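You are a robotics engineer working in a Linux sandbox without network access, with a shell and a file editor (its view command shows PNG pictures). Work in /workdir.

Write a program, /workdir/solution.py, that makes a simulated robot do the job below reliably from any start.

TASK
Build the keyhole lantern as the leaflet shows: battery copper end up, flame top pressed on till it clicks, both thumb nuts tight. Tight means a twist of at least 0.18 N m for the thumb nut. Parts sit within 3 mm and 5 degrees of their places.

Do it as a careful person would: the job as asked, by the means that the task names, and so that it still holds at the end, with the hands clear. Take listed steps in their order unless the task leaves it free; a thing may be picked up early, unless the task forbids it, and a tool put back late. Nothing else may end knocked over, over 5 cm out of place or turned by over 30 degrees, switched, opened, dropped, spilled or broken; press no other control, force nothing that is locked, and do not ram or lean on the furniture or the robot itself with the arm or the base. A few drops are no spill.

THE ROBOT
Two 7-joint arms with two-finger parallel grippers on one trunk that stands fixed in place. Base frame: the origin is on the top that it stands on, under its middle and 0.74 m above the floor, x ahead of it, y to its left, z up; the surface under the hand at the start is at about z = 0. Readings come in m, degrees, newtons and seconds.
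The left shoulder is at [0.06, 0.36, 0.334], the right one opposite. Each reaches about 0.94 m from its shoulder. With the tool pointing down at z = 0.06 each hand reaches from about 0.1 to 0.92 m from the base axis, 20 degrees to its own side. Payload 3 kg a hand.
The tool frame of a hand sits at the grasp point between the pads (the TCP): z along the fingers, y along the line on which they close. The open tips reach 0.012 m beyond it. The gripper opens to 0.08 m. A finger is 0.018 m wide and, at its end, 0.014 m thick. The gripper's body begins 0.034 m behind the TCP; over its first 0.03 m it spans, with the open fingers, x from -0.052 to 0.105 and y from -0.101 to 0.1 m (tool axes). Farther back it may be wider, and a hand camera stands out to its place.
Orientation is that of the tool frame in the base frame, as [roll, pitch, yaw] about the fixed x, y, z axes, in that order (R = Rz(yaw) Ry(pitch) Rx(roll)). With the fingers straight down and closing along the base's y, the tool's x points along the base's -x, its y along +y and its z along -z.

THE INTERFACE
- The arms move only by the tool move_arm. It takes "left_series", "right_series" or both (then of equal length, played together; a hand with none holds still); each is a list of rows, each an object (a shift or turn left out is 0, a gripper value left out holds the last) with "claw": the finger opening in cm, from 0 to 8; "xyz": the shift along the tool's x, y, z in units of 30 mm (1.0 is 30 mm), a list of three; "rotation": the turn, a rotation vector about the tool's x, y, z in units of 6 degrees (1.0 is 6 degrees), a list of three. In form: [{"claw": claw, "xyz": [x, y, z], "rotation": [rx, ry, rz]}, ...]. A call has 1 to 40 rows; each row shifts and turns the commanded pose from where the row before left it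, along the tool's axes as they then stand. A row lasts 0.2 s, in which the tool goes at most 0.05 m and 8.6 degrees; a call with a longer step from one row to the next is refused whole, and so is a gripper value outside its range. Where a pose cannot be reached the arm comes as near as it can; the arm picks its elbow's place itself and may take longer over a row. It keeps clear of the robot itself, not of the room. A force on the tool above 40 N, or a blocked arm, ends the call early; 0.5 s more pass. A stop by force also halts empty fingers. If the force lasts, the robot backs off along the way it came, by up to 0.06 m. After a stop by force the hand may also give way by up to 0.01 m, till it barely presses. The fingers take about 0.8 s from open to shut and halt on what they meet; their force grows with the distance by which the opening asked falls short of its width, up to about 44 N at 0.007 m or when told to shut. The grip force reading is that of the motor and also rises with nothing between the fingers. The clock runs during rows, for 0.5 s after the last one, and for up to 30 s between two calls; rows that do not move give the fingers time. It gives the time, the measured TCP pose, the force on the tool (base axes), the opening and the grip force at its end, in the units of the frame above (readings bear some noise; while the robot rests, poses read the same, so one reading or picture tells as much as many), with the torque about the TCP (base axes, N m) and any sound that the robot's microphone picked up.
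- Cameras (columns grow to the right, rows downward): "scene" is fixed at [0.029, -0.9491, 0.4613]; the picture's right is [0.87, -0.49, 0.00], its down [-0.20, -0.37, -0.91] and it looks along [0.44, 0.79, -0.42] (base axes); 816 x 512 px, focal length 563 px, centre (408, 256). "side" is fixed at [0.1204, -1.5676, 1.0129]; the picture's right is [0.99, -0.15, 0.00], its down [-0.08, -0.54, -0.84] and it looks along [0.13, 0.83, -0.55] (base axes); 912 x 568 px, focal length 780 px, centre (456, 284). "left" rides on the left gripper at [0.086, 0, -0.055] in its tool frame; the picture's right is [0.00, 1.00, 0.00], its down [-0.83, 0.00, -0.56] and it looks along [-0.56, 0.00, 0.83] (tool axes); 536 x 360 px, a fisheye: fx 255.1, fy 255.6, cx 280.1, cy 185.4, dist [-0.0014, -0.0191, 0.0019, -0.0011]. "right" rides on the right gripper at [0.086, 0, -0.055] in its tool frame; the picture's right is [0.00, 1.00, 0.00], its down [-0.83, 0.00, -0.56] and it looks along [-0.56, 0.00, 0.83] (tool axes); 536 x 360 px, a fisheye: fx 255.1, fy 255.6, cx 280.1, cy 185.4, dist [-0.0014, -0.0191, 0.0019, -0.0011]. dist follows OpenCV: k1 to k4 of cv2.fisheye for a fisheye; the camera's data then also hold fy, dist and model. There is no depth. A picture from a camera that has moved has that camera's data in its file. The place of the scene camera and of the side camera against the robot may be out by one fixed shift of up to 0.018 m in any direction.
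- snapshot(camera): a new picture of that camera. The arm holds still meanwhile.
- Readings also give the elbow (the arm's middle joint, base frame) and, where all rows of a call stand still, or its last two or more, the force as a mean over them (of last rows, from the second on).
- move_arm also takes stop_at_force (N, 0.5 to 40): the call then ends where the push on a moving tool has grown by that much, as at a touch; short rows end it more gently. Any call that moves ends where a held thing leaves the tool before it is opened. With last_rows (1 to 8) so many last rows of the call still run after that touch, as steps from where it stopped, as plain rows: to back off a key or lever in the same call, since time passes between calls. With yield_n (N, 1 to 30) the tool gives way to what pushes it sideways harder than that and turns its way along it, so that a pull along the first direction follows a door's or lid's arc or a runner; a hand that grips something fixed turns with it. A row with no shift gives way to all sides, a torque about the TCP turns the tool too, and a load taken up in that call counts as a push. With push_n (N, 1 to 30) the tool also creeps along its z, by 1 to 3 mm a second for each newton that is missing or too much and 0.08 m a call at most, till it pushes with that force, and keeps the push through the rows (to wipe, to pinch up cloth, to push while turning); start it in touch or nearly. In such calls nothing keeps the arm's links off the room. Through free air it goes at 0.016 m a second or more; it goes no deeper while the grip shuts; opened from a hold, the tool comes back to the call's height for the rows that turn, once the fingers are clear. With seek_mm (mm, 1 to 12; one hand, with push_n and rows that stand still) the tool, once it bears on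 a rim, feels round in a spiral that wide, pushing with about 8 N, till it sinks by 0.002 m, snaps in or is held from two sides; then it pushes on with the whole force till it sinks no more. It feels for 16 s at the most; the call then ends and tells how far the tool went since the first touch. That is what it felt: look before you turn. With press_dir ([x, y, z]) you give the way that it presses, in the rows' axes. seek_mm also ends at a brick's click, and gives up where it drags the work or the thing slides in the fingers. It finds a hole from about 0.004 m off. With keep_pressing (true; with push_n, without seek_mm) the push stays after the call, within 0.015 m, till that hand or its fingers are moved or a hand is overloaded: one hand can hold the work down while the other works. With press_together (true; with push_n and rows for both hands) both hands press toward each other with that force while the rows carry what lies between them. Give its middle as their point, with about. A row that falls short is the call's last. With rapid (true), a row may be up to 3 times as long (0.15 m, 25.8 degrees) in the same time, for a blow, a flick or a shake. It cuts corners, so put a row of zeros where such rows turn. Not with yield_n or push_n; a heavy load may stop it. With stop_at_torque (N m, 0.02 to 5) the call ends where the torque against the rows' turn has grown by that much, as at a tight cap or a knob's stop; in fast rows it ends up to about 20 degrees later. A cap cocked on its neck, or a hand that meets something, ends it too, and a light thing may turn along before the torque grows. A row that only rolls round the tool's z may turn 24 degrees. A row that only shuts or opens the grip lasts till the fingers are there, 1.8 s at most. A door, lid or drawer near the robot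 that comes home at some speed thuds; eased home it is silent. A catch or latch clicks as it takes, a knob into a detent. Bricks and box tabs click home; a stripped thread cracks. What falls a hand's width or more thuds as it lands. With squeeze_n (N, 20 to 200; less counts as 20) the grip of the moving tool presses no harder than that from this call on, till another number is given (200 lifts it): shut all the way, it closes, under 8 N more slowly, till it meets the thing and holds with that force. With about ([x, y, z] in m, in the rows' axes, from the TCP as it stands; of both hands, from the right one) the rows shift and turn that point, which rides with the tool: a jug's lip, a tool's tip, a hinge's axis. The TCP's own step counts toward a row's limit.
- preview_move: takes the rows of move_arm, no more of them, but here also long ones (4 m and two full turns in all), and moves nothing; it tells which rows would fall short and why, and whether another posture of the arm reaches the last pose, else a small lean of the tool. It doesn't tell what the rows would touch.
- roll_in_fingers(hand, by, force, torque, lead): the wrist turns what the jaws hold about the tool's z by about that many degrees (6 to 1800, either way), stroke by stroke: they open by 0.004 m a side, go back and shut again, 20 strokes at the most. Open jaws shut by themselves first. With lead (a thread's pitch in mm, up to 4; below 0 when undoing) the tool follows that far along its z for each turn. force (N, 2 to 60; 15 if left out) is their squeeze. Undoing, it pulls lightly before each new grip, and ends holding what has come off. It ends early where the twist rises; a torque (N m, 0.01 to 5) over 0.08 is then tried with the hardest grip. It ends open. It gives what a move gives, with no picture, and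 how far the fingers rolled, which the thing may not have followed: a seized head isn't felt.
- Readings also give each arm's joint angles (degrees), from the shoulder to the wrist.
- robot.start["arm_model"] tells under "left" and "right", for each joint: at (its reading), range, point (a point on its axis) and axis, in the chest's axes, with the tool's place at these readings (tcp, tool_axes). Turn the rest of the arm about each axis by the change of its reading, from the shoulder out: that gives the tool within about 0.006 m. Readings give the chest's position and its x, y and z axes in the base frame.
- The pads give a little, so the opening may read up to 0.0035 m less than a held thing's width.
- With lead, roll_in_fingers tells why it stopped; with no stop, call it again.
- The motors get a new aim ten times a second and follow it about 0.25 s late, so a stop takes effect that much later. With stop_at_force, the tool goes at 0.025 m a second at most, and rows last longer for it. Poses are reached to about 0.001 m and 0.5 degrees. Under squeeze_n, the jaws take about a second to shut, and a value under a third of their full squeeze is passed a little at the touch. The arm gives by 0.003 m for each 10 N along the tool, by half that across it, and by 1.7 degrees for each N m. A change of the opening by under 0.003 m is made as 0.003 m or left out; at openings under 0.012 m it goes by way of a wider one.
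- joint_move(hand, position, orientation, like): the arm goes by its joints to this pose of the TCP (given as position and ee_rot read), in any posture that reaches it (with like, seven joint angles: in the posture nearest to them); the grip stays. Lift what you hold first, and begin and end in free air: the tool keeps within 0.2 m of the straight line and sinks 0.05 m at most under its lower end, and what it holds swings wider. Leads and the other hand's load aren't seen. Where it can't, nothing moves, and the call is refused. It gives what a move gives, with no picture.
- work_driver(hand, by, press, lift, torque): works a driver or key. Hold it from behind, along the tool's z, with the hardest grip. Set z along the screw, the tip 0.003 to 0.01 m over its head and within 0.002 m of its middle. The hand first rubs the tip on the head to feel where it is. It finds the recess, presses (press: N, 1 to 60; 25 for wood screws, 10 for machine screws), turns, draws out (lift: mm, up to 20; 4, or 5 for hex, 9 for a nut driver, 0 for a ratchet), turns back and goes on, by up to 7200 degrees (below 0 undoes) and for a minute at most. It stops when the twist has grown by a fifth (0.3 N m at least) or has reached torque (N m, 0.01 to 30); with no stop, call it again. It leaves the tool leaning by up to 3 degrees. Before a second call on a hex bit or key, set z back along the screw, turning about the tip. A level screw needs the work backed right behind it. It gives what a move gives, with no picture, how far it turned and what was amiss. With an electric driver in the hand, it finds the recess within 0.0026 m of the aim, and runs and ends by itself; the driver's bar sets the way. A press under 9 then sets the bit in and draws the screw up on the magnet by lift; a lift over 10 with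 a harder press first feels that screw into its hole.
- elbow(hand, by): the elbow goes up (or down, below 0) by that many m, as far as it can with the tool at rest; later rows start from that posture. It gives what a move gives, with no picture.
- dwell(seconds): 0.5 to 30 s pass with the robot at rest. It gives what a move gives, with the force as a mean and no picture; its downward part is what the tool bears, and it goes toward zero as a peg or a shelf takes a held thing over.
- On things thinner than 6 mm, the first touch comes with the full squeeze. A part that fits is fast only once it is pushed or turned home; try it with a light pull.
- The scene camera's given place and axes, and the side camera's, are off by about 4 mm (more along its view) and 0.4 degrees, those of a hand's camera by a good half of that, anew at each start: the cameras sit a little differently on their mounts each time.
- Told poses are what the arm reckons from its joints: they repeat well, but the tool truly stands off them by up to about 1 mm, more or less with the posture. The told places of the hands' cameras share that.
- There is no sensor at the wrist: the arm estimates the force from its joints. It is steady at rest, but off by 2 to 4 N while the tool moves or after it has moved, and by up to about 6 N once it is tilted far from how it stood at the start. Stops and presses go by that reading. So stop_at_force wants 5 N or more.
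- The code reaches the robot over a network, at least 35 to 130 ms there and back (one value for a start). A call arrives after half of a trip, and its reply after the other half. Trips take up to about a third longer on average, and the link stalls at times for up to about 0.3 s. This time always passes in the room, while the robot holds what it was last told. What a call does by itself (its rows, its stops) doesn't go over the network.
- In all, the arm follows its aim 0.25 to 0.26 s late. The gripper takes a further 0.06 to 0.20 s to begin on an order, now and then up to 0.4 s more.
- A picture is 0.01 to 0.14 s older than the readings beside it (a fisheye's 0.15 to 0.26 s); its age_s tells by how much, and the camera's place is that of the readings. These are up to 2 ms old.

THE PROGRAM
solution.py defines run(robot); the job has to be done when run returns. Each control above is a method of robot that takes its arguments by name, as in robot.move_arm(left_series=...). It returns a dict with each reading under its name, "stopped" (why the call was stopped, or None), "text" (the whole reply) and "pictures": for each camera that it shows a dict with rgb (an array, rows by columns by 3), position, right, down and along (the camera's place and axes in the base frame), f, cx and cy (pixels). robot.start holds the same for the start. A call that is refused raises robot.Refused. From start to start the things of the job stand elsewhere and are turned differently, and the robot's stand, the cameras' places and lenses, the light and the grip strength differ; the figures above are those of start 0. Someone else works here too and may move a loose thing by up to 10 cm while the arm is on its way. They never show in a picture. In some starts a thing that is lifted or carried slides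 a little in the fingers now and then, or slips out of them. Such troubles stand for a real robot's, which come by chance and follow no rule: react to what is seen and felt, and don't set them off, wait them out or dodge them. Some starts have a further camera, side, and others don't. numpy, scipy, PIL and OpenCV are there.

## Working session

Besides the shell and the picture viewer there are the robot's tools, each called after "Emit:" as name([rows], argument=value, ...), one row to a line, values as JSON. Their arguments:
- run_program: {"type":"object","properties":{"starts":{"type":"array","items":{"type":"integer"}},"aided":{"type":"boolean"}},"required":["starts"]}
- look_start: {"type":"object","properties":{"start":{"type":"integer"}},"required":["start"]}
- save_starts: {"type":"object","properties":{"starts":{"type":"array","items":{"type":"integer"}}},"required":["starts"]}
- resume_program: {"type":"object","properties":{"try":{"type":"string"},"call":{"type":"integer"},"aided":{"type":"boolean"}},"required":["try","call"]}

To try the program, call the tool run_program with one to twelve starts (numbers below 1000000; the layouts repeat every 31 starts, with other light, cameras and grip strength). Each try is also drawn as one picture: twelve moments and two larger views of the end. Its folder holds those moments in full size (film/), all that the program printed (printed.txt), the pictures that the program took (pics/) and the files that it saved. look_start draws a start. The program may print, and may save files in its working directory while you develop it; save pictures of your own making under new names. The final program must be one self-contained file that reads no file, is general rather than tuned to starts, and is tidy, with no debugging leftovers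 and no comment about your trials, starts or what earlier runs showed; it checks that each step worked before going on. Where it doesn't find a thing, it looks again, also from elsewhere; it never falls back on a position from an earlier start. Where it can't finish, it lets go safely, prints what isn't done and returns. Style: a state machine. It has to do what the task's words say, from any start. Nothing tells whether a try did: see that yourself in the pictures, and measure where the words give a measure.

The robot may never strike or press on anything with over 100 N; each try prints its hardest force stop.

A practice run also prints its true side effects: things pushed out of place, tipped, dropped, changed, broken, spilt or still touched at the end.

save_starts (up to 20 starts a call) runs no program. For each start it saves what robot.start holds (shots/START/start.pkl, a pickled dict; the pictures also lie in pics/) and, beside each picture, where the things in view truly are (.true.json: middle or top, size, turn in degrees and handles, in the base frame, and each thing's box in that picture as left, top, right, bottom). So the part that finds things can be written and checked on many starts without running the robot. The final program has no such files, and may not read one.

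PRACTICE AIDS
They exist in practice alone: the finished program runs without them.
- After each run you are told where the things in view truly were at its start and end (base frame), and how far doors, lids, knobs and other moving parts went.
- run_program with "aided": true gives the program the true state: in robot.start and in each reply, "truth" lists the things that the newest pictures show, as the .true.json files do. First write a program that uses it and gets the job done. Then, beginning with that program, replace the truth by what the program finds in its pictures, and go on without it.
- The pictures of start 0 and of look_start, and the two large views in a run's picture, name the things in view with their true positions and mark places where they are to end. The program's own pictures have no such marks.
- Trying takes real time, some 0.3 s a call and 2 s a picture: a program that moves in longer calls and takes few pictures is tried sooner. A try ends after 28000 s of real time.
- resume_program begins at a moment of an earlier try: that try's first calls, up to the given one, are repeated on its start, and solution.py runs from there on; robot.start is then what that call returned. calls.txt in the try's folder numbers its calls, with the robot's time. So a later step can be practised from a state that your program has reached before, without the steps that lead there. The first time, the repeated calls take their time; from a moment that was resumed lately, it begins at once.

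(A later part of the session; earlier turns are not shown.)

View /workdir/view/a.png

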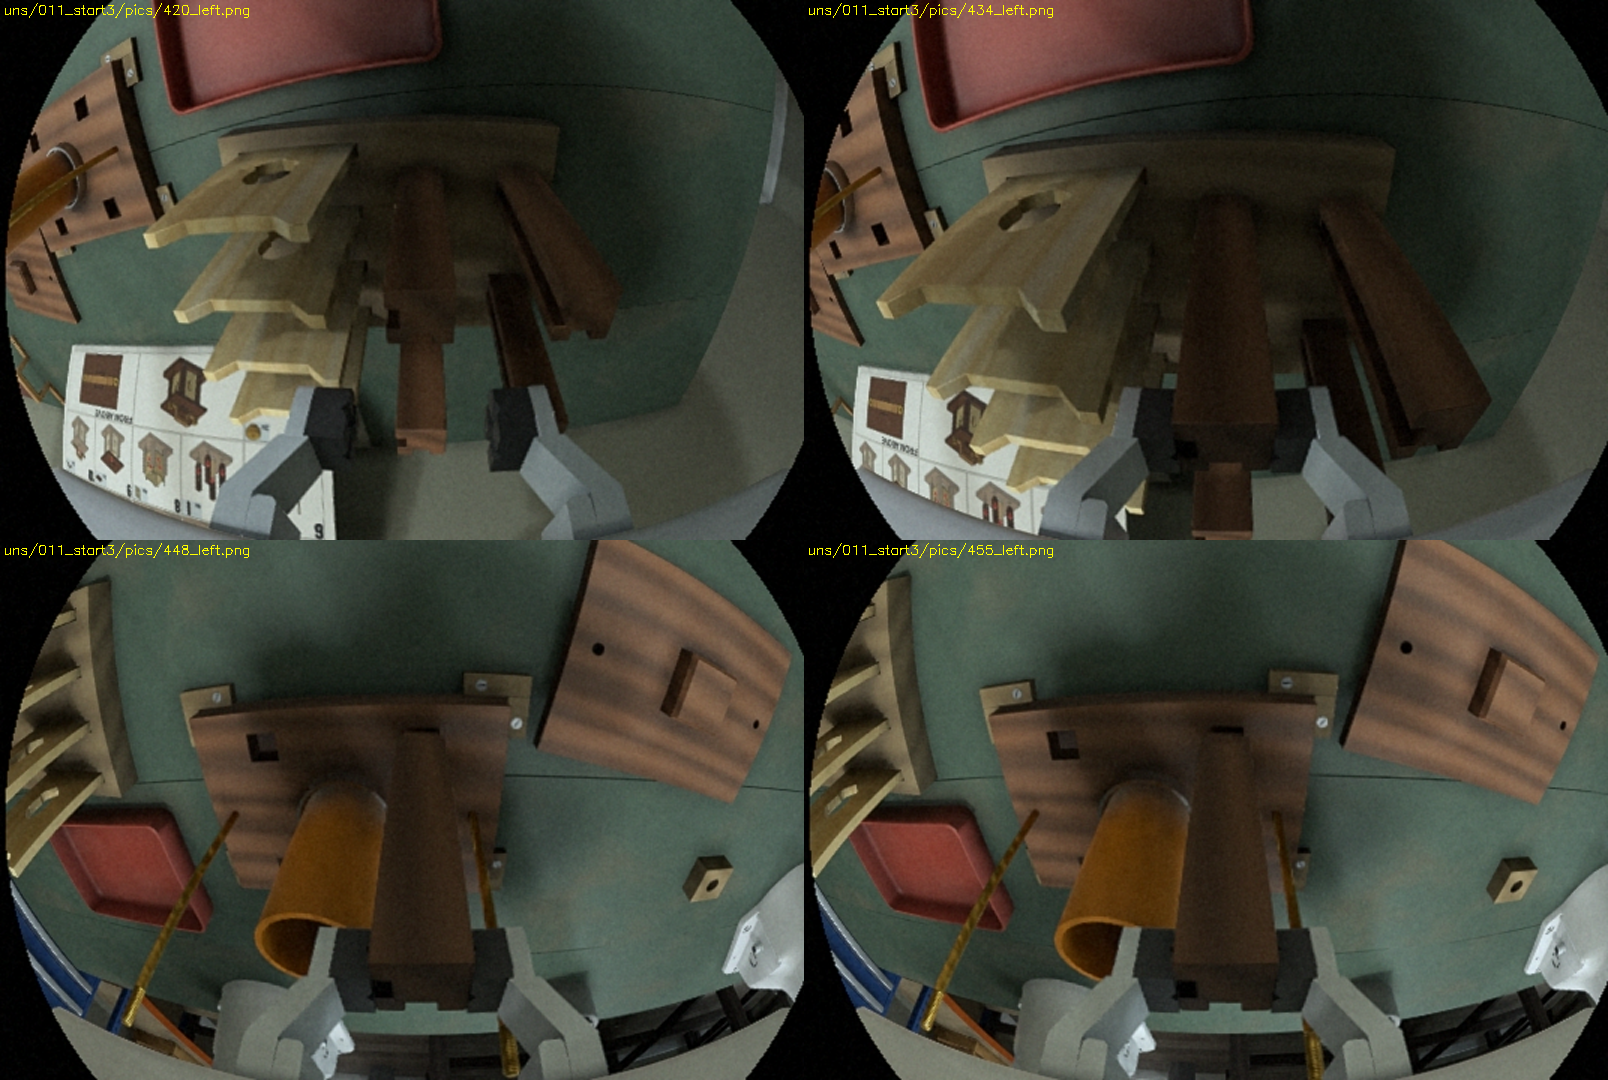

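```bash
cd /workdir && cat build.sh && wc -l src/*.py dev/*.py && ls runs
```

```text
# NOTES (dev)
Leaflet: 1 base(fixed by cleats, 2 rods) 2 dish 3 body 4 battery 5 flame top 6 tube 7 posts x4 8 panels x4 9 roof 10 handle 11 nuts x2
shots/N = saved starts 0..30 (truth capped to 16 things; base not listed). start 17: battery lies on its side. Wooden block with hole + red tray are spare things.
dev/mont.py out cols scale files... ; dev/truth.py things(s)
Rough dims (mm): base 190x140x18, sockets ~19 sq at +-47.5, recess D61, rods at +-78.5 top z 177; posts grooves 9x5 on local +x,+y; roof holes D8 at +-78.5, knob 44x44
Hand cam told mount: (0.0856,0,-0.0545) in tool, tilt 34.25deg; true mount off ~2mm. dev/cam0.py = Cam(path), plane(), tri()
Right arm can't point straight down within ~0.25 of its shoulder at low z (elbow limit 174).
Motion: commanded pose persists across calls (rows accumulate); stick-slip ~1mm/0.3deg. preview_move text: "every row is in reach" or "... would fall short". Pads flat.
Hand (tool frame): pad z +12..-7, x+-9, y w/2..w/2+14.5; finger root z -24..-34 y to w/2+26; body z -34..-112 x+-20..30 y+-102; box x -52..-30 z -47..-83 y+-15; camera x74..112 z-50..-85; link7 r45 z<-110, pilot along y to 90; link6 lowest 156 above TCP; link5 on +axis6 side
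Stand at origin: r50 z0-50, plate x -120..85 y+-28 z 95..120, pole slants to -x.
Code: src/*.py concatenated by build.sh into solution.py
#!/bin/bash
# usage: build.sh final | build.sh [extra dev file ...]
cd /workdir
if [ "$1" = final ]; then cat src/*.py | grep -v '^\s*dbg(' > solution.py; else cat src/*.py dev/dbg.py "$@" > solution.py; fi
python3 -m py_compile solution.py && rm -rf __pycache__
   266 src/10_geometry.py
   146 src/20_shapes.py
    78 src/25_kit.py
   234 src/30_vision.py
    86 src/35_search.py
   151 src/38_world.py
   212 src/40_arms.py
   258 src/60_planning.py
   268 src/70_builder.py
    34 dev/base_lib.py
    46 dev/cam0.py
    39 dev/dbg.py
    65 dev/lib.py
    33 dev/measure.py
    17 dev/mont.py
    82 dev/old_shapes.py
    32 dev/t_plan.py
     8 dev/t_stock.py
     7 dev/truth.py
    13 dev/world.py
    52 dev/x_inspect.py
    22 dev/x_prev.py
    27 dev/x_survey.py
  2176 total
003_start0
004_start0
005_start0
006_start16
006_start27
007_start0
007_start1
007_start10
007_start2
007_start3
007_start4
007_start5
007_start6
007_start7
007_start8
007_start9
008_start3
009_start3
010_start3
011_start3
```

```bash
cd /workdir && cat src/00* src/10_geometry.py src/20_shapes.py src/25_kit.py
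```

```text
"""Builds the keyhole lantern with two arms, guided by the hand cameras and by touch.

Lengths are in metres, angles in degrees, and poses are 4 x 4 matrices in the base frame.
"""
import itertools
from collections import Counter
from copy import copy
from dataclasses import dataclass, field, replace
from enum import Enum, auto
from functools import cache, cached_property, reduce

import cv2
import numpy as np
from scipy import ndimage
from scipy.spatial import cKDTree
from scipy.spatial.transform import Rotation

MM = 0.001
UP = np.array([0.0, 0.0, 1.0])


# ---------------------------------------------------------------- poses

def pose(position=(0, 0, 0), rotation=None):
    matrix = np.eye(4)
    matrix[:3, 3] = position
    if rotation is not None:
        matrix[:3, :3] = rotation
    return matrix


def shift(x=0.0, y=0.0, z=0.0):
    return pose((x, y, z))


def turn(axis, degrees):
    return pose(rotation=Rotation.from_euler(axis, degrees, degrees=True).as_matrix())


def inverse(matrix):
    return pose(-matrix[:3, :3].T @ matrix[:3, 3], matrix[:3, :3].T)


def transform(matrix, points):
    return np.asarray(points) @ matrix[:3, :3].T + matrix[:3, 3]


def rotation_vector(rotation):
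    return Rotation.from_matrix(rotation[:3, :3]).as_rotvec()


def nudged(matrix, twist):
    """The pose shifted by twist[:3] and turned by twist[3:] (radians), both in its own axes."""
    return matrix @ pose(twist[:3], Rotation.from_rotvec(twist[3:]).as_matrix())


def twist_between(first, second):
    step = inverse(first) @ second
    return np.concatenate([step[:3, 3], rotation_vector(step)])


def distance(first, second):
    return float(np.linalg.norm(first[:3, 3] - second[:3, 3]))


def angle_between(first, second):
    return float(np.degrees(np.linalg.norm(rotation_vector(first[:3, :3].T @ second[:3, :3]))))


def heading(vector):
    return float(np.degrees(np.arctan2(vector[1], vector[0])))


def lean(matrix):
    """The angle of the pose's z from the upright."""
    return float(np.degrees(np.arccos(np.clip(matrix[2, 2], -1, 1))))


def raised(matrix, height):
    return shift(z=height) @ matrix


def wrap(degrees):
    return (degrees + 180.0) % 360.0 - 180.0


def unit(vectors):
    return vectors / (np.linalg.norm(vectors, axis=-1, keepdims=True) + 1e-12)


def hand_down(yaw, pitch=0.0):
    """Fingers down, camera facing the heading yaw; pitch swings the fingers that way."""
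    return turn('z', yaw) @ turn('y', 180.0 - pitch)


# ---------------------------------------------------------------- solids

@dataclass
class Solid:
    """A box, or a cylinder about z with a bore of some radius, set square in the frame of its shape."""
    centre: np.ndarray
    half: np.ndarray
    round: bool = False
    bore: float = 0.0
    colour: str = None

    def gap(self, points):
        """Signed distance of the points from the solid."""
        x, y, z = np.abs(points - self.centre).T
        if self.round:
            radius = np.hypot(x, y)
            beyond = [np.maximum(radius - self.half[0], self.bore - radius if self.bore else -np.inf), z - self.half[2]]
        else:
            beyond = [x - self.half[0], y - self.half[1], z - self.half[2]]
        return np.sqrt(sum(np.maximum(way, 0) ** 2 for way in beyond)) + np.minimum(reduce(np.maximum, beyond), 0)

    def blocks(self, eye, points, grown):
        """Which of the points the solid hides from the eye."""
        origin, rays, half = eye - self.centre, points - eye, self.half + grown
        rays = np.where(np.abs(rays) < 1e-9, 1e-9, rays)
        middles, spans = (-origin / rays).T, np.abs(half / rays).T
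        enter, leave = reduce(np.maximum, middles - spans), reduce(np.minimum, middles + spans)
        if self.round:
            square = (rays[:, :2] ** 2).sum(axis=1)
            middle = -(rays[:, :2] @ origin[:2]) / square
            chord = middle ** 2 - (origin[:2] @ origin[:2] - half[0] ** 2) / square
            reach = np.sqrt(np.maximum(chord, 0))
            enter, leave = np.maximum(enter, middle - reach), np.minimum(leave, middle + reach)
        enter, leave = np.maximum(enter, 0), np.minimum(leave, 1)
        if self.bore:
            widest = np.max([np.hypot(*(origin + rays * share[:, None])[:, :2].T) for share in (enter, leave)], axis=0)
            return (enter < leave) & (widest > self.bore - grown)
        return enter < leave

    def skin(self, spacing, inset=0.0):
        """Points spread over the solid's faces, keeping the inset from their borders."""
        def row(half):
            half = max(half - inset, 0.0)
            return np.linspace(-half, half, int(np.ceil(2 * half / spacing)) + 1)

        def ring(radius, heights):
            angles = np.linspace(0, 2 * np.pi, 4 + int(2 * np.pi * radius / spacing), endpoint=False)
            return [(radius * np.cos(angle), radius * np.sin(angle), z) for angle in angles for z in heights]

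        if self.round:
            radius, height = self.half[1:]
            points = [point for wall in {radius, self.bore or radius} for point in ring(wall, row(height))]
            for across in row((radius - self.bore) / 2):
                points += ring((radius + self.bore) / 2 + across, (-height, height))
        else:
            points = [point for face in range(3) for point in itertools.product(
                *((-half, half) if axis == face else row(half) for axis, half in enumerate(self.half)))]
        return np.unique(np.round(points, 6), axis=0) + self.centre


def box(x, y, z, colour=None):
    """A box from three extents in millimetres: a pair of limits, or a width about zero."""
    limits = np.array([v if np.ndim(v) else (-v / 2, v / 2) for v in (x, y, z)], float) * MM
    return Solid(limits.mean(axis=1), np.abs(limits[:, 1] - limits[:, 0]) / 2, colour=colour)


def drum(diameter, z, colour=None, x=0.0, y=0.0, bore=0.0):
    """An upright cylinder, in millimetres."""
    return Solid(np.array([x, y, sum(z) / 2]) * MM,
                 np.array([diameter, diameter, abs(z[1] - z[0])]) * MM / 2, True, bore * MM / 2, colour)


class Shape:
    """A rigid thing: solids that take up room, and edges that show in a picture (millimetres)."""

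    def __init__(self, *solids):
        self.solids = list(solids)
        self.edges = np.zeros((0, 6))
        self.barrels = []

    def path(self, corners, closed=False):
        corners = np.array(corners, float) * MM
        ends = np.roll(corners, -1, axis=0) if closed else corners[1:]
        for start, end in zip(corners, ends):
            length = np.linalg.norm(end - start)
            count = int(np.ceil(length / (2.5 * MM + length / 60)))
            points = start + np.outer((np.arange(count) + 1) / (count + 1), end - start)
            self.edges = np.vstack([self.edges, np.hstack([points, np.tile(unit(end - start), (count, 1))])])
        return self

    def rectangle(self, width, depth, z, x=0.0, y=0.0):
        return self.path([(x + i * width / 2, y + j * depth / 2, z)
                          for i, j in ((1, 1), (-1, 1), (-1, -1), (1, -1))], closed=True)

    def circle(self, diameter, z, x=0.0, y=0.0):
        angles = np.linspace(0, 2 * np.pi, 12 + int(diameter * 0.77), endpoint=False)
        radial = np.stack([np.cos(angles), np.sin(angles), 0 * angles], axis=1)
        points = (np.array([x, y, z]) + radial * diameter / 2) * MM
        self.edges = np.vstack([self.edges, np.hstack([points, np.cross(UP, radial)])])
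        return self

    def barrel(self, diameter, z, x=0.0, y=0.0):
        """A round wall, whose outline depends on where it is seen from."""
        self.barrels.append(drum(diameter, z, x=x, y=y))
        return self

    def outline(self, eye):
        """Edge points with their tangents, as seen from the eye."""
        parts = [self.edges]
        for barrel in self.barrels:
            towards, radius = eye[:2] - barrel.centre[:2], barrel.half[0]
            spread = np.arccos(min(radius / np.linalg.norm(towards), 1.0))
            count = 2 + int(barrel.half[2] / (1.9 * MM))
            heights = (2 * (np.arange(count) + 1) / (count + 1) - 1) * barrel.half[2]
            for angle in np.arctan2(towards[1], towards[0]) + np.array([-spread, spread]):
                side = barrel.centre + radius * np.array([np.cos(angle), np.sin(angle), 0])
                parts.append(np.hstack([side + np.outer(heights, UP), np.tile(UP, (count, 1))]))
        return np.vstack(parts)

    def gap(self, points):
        return np.min([solid.gap(points) for solid in self.solids], axis=0)

    @cached_property
    def bounds(self):
        low = np.min([solid.centre - solid.half for solid in self.solids], axis=0)
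        high = np.max([solid.centre + solid.half for solid in self.solids], axis=0)
        return Solid((low + high) / 2, (high - low) / 2)

    @cached_property
    def skin(self):
        return np.vstack([solid.skin(max(4 * MM, solid.half.max() / 16)) for solid in self.solids])

    @cached_property
    def hull(self):
        """Fewer points on the skin, enough to keep clear of large things."""
        return np.vstack([solid.skin(60 * MM) for solid in self.solids])

    @cached_property
    def core(self):
        """Points a little way under the skin."""
        return np.vstack([replace(solid, half=np.maximum(solid.half - 1.5 * MM, 0), bore=solid.bore and solid.bore + 1.5 * MM)
                          .skin(solid.half.max() / 3) for solid in self.solids])

    @cached_property
    def paint(self):
        """Points on the outside whose colour is known, and the name of each one's colour."""
        spacing = max(3 * MM, np.ptp(self.skin, axis=0).max() / 16)
        patches = [(solid.skin(spacing, 2.5 * MM), solid.colour) for solid in self.solids if solid.colour]
        return (np.vstack([np.zeros((0, 3)), *(points for points, _ in patches)]),
                np.array([name for points, name in patches for _ in points]))


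@dataclass(eq=False)
class Thing:
    shape: Shape
    pose: np.ndarray
    kind: 'Kind' = None

    def hides(self, eye, points, grown):
        local = inverse(self.pose)
        eye, points = transform(local, eye), transform(local, points)
        hidden = self.shape.bounds.blocks(eye, points, grown)
        if hidden.any():
            hidden[hidden] = np.any([solid.blocks(eye, points[hidden], grown) for solid in self.shape.solids], axis=0)
        return hidden

    def points(self):
        return transform(self.pose, self.shape.skin)

    def gap(self, points):
        return self.shape.gap(transform(inverse(self.pose), points))


# ---------------------------------------------------------------- the hand and the kit

OPEN = 0.08
LENS_CIRCLE = 1.04
FINGER_SOLIDS = 6


@cache
def jaws_shape(opening):
    """The fingers and the palm, which are all that a hand's camera sees of its own hand."""
    inner = opening / MM / 2
    sections = ((18, 0, 14.5, (-7, 12)), (20, 5, 21, (-16, -7)), (21, 8, 26.5, (-34, -16)))
    fingers = [box(width, (side * (inner + near), side * (inner + far)), z)
               for side in (-1, 1) for width, near, far, z in sections]
    return Shape(*fingers, box(48, 204, (-62, -34)))


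@cache
def hand_shape(opening):
    camera = [box((28, 78), 14, (-102, -66)), box((74, 113), 32, (-86, -57)), box((86, 105), 32, (-57, -49))]
    return Shape(*jaws_shape(opening).solids, *camera, box(62, 204, (-122, -62)), box((-53, -28), 32, (-84, -46)),
                 drum(92, (-290, -105)), box(56, 184, (-158, -112)))


DECK, ROD_X, ROD_TOP, SOCKET = 20.0, 78.2, 177.0, 47.0
SIDES = (-1, 1)


def stand_shape():
    """The column between the arms, and the arms' feet."""
    column = [drum(100, (0, 46)), box(50, 50, (46, 90)), box((-90, 77), 52, (88, 115)), box((-30, 48), 44, (115, 170)),
              box((-75, 15), 44, (170, 260)), box((-135, -25), 44, (260, 400))]
    feet = [solid for y in (-360, 360) for solid in (
        drum(140, (0, 80), x=60, y=y), drum(122, (80, 300), x=60, y=y), box((-95, 50), (y - 95, y + 95), (0, 100)))]
    return Shape(*column, *feet)


def bench_shape():
    """The wall and the bench top, about the middle of the leaflet's lower edge."""
    shape = Shape(box((194, 400), 3000, (-100, 1500)))
    shape.path([(0, -210.5, 1), (0, 210.5, 1), (147, 210.5, 266.5), (147, -210.5, 266.5)], closed=True)
    for side in SIDES:
        shape.path([(194, side * 280, 0), (194, side * 560, 0)]).path([(-250, side * 638, 0), (100, side * 638, 0)])
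    return shape


def base_shape():
    rods = [drum(6, (DECK, ROD_TOP), x=side * ROD_X) for side in SIDES]
    cleats = [box((i * 62, i * 108), (j * 38, j * 83), (0, 10)) for i in SIDES for j in SIDES]
    shape = Shape(box(190, 140, (0, DECK), 'red wood'), *rods, *cleats).rectangle(190, 140, DECK).circle(61, DECK)
    for side in SIDES:
        shape.barrel(5, (DECK, 150), x=side * ROD_X).barrel(6, (162, ROD_TOP), x=side * ROD_X)
        shape.circle(6, ROD_TOP, x=side * ROD_X)
        for end in SIDES:
            shape.rectangle(19, 19, DECK, side * SOCKET, end * SOCKET)
    return shape


def dish_shape():
    shape = Shape(drum(59, (0, 4), 'steel'), drum(59, (4, 9), 'steel', bore=37), drum(59, (9, 15), bore=53))
    return shape.circle(59, 0).circle(59, 15).circle(55, 15).circle(39, 9).barrel(59, (0, 15))


def body_shape():
    shape = Shape(drum(36, (0, 4), 'wax'), drum(36, (4, 42), 'wax', bore=15))
    return shape.circle(36, 0).circle(36, 42).circle(15, 42).barrel(36, (0, 42))


def battery_shape():
    shape = Shape(drum(14, (0, 33.5), 'black'), drum(14, (33.5, 49), 'copper'), drum(5.4, (49, 50.4)))
    return shape.circle(14, 0).circle(14, 33.5).circle(14, 48.6).circle(5.4, 50.2).barrel(14, (0, 49))


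def flame_shape():
    shape = Shape(drum(36, (0, 14), 'wax', bore=15), drum(36, (14, 21), 'wax'), drum(6, (21, 38), 'amber'))
    return shape.circle(36, 0).circle(15, 0).circle(36, 21).barrel(36, (0, 21))


def tube_shape():
    shape = Shape(drum(51, (0, 98), 'amber', bore=45)).barrel(51, (0, 98))
    return shape.circle(51, 0).circle(45, 0).circle(51, 98).circle(45, 98)


def post_shape():
    """Its grooves face +x and +y, and a tenon takes up its lowest 14 mm."""
    section = [(-12, -12), (12, -12), (12, -4.5), (7, -4.5), (7, 4.5), (12, 4.5),
               (12, 12), (4.5, 12), (4.5, 7), (-4.5, 7), (-4.5, 12), (-12, 12)]
    blocks = (((-12, 7), (-12, 7)), ((0, 12), (-12, -4.5)), ((-12, -4.5), (0, 12)), ((4.5, 12), (4.5, 12)))
    shape = Shape(*(box(x, y, (14, 144), 'dark wood') for x, y in blocks), box(18, 18, (0, 14)))
    shape.path([(x, y, 144) for x, y in section], closed=True).rectangle(24, 24, 14)
    for x, y in section:
        if max(abs(x), abs(y)) == 12:
            shape.path([(x, y, 14), (x, y, 144)])
    return shape


def panel_shape():
    half = [(39.5, 0), (39.5, 128), (32, 128), (21, 118)]
    profile = half + [(-x, z) for x, z in reversed(half)]
    shape = Shape(box(79, 8, (0, 36), 'pale wood'), box(79, 8, (90, 118), 'pale wood'), box(79, 8, (36, 90)),
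                  *(box((side * 32, side * 39.5), 8, (118, 128)) for side in SIDES))
    for side in SIDES:
        shape.path([(x, side * 4, z) for x, z in profile], closed=True)
        shape.path([(side * 39.5, -4, 128), (side * 39.5, 4, 128)])
    return shape


def roof_shape():
    shape = Shape(box(190, 140, (0, 12), 'red wood'), box(44, 44, (12, 26)), box(38, 38, (26, 29)))
    shape.rectangle(190, 140, 0).rectangle(190, 140, 12).rectangle(44, 44, 12).rectangle(44, 44, 26)
    return shape.circle(7.4, 12, x=-ROD_X).circle(7.4, 12, x=ROD_X)


def handle_shape():
    shape = Shape(box(80, 22, (42, 53), 'tan wood')).rectangle(80, 22, 52.5)
    for side in SIDES:
        shape.solids += [box((side * 30, side * 91), 22, (0, 6), 'tan wood'), box((side * 30, side * 40), 22, (6, 42))]
        shape.circle(7, 6, x=side * ROD_X).path([(-30, side * 11, 42), (30, side * 11, 42)])
        for z in (0, 6):
            shape.path([(side * 40, -11, z), (side * 91, -11, z), (side * 91, 11, z), (side * 40, 11, z)])
        for x, y in itertools.product((side * 30, side * 40), (-11, 11)):
            shape.path([(x, y, 6), (x, y, 42)])
    return shape


def nut_shape():
    shape = Shape(drum(16, (0, 5)), drum(26, (5, 16.5), 'brass', bore=6.3)).barrel(26, (5, 16))
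    return shape.circle(25.4, 16.6).circle(6.3, 17).circle(26, 5)


def rack_shape():
    return Shape(box(220, 160, (0, 25.6), 'grey wood')).rectangle(220, 160, 25.6).rectangle(220, 160, 0)


def tray_shape():
    shape = Shape(box(160, 104, (0, 3), 'red'))
    for side in SIDES:
        shape.solids += [box(177, (side * 54, side * 60.5), (3, 30)), box((side * 82, side * 88.5), 121, (3, 30))]
        shape.path([(-70, side * 60.5, 30), (70, side * 60.5, 30)]).path([(side * 88.5, -45, 30), (side * 88.5, 45, 30)])
    return shape


def block_shape():
    return Shape(box(40, 40, (0, 20), 'grey wood')).rectangle(40, 40, 20).rectangle(40, 40, 0).circle(14.5, 20)


@dataclass(frozen=True, eq=False)
class Kind:
    """A sort of thing, with the ways to hold it and the ways in which it may lie (millimetres)."""
    name: str
    shape: Shape
    symmetry: int = 1                   # like looks in one turn about its upright; 0 if round
    count: int = 1
    width: float = 0.0                  # between the pads
    holds: tuple = ()                   # grasp points, as (x, z)
    facings: tuple = (0,)               # headings of the hand on it, apart from its symmetry
    rolls: tuple = (0,)                 # sideways leans of the hand, which the part follows as the fingers close
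    fallen: tuple = ()                  # turns that lay it down
    stands: bool = True                 # whether it can be stood on the bench

    def twins(self, where):
        """The poses in which it looks and fits as in the given one."""
        return [where @ turn('z', yaw) for yaw in np.arange(0, 360, 360 / (self.symmetry or 24))]


ON_SIDE, ON_HEAD = turn('y', 90), turn('x', 180)
BENCH = Kind('bench', bench_shape())
BASE = Kind('base', base_shape(), symmetry=2)
RACK = Kind('rack', rack_shape(), symmetry=2)
TRAY = Kind('tray', tray_shape(), symmetry=2)
BLOCK = Kind('block', block_shape(), symmetry=4)
DISH = Kind('dish', dish_shape(), symmetry=0, width=59, holds=((0, 17.5),))
BODY = Kind('candle body', body_shape(), symmetry=0, width=36, holds=((0, 36),), fallen=(ON_SIDE,))
BATTERY = Kind('battery', battery_shape(), symmetry=0, width=14, holds=((0, 52), (0, 36)), fallen=(ON_SIDE,))
FLAME = Kind('flame top', flame_shape(), symmetry=0, width=36, holds=((0, 16),), fallen=(ON_SIDE,))
TUBE = Kind('amber tube', tube_shape(), symmetry=0, width=51, holds=((0, 90),), fallen=(ON_SIDE,))
POST = Kind('post', post_shape(), count=4, width=24, holds=((0, 141),), facings=(0, 90, 180, 270), stands=False,
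            fallen=tuple(ON_SIDE @ turn('z', yaw) for yaw in (0, 90, 180, 270)))
PANEL = Kind('panel', panel_shape(), symmetry=2, count=4, width=8, holds=((0, 120), (-19, 120), (19, 120)), stands=False)
ROOF = Kind('roof', roof_shape(), symmetry=2, width=44, holds=((0, 26.5),), facings=(90,))
HANDLE = Kind('handle', handle_shape(), symmetry=2, width=22, holds=((0, 52),), rolls=(0, -7, 7, -14, 14))
NUT = Kind('thumb nut', nut_shape(), symmetry=0, count=2, width=26, holds=((0, 20),), fallen=(ON_SIDE,))

LOOSE_KINDS = (ROOF, TRAY, HANDLE, TUBE, POST, PANEL, DISH, BLOCK, BODY, FLAME, NUT, BATTERY)
RACK_SLOTS = ([(POST, shift(x * MM, y * MM, 12 * MM)) for x in (-24, -84) for y in (-40, 40)]
              + [(PANEL, shift(55 * MM, y * MM, 8 * MM)) for y in (-63, -21, 21, 63)])


@dataclass(frozen=True, eq=False)
class Step:
    """One line of the leaflet: a part and its seat on the base (millimetres)."""
    name: str
    kind: Kind
    place: tuple
    depth: float                # how far it slides, from where it has to fit down to its seat
    yaw: float = 0.0
    guides: tuple = ()          # the steps whose parts take it
    hover: float = 22.0         # the height over that fit from which it is lined up
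    aside: float = 0.0          # how far back it is held for a look at the seat that it would hide
    short: float = 0.0          # how far above its seat it is let go, where the hand cannot follow
    twist: float = 0.0          # how far the hand can turn to either side to screw it down

    @property
    def seat(self):
        return shift(*np.multiply(self.place, MM)) @ turn('z', self.yaw)


def leaflet_steps():
    dish = Step('dish', DISH, (0, 0, DECK - 3), 3)
    body = Step('candle body', BODY, (0, 0, 21), 5, guides=(dish,))
    battery = Step('battery', BATTERY, (0, 0, 25), 38, guides=(body,))
    flame = Step('flame top', FLAME, (0, 0, 63), 12, guides=(body,))
    tube = Step('amber tube', TUBE, (0, 0, 26), 6, guides=(dish,), hover=85)
    corners = [(-1, -1), (1, -1), (1, 1), (-1, 1)]
    posts = [Step(f'post {n + 1}', POST, (i * SOCKET, j * SOCKET, DECK - 14), 14, 90 * n) for n, (i, j) in enumerate(corners)]
    panels = [Step(f'panel {n + 1}', PANEL, (*np.add(first.place, second.place)[:2] / 2, DECK), 130, 90 * n,
                   guides=(first, second), hover=12, short=7 * (n % 2))
              for n, (first, second) in enumerate(zip(posts, posts[1:] + posts[:1]))]
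    roof = Step('roof', ROOF, (0, 0, 150), ROD_TOP - 150, aside=75)
    handle = Step('handle', HANDLE, (0, 0, 162), ROD_TOP - 162)
    nuts = [Step(f'thumb nut {n + 1}', NUT, (side * ROD_X, 0, 168), ROD_TOP - 168, twist=50) for n, side in enumerate(SIDES)]
    return [dish, body, battery, flame, tube, *posts, *panels, roof, handle, *nuts]cat: 'src/00*': No such file or directory
```

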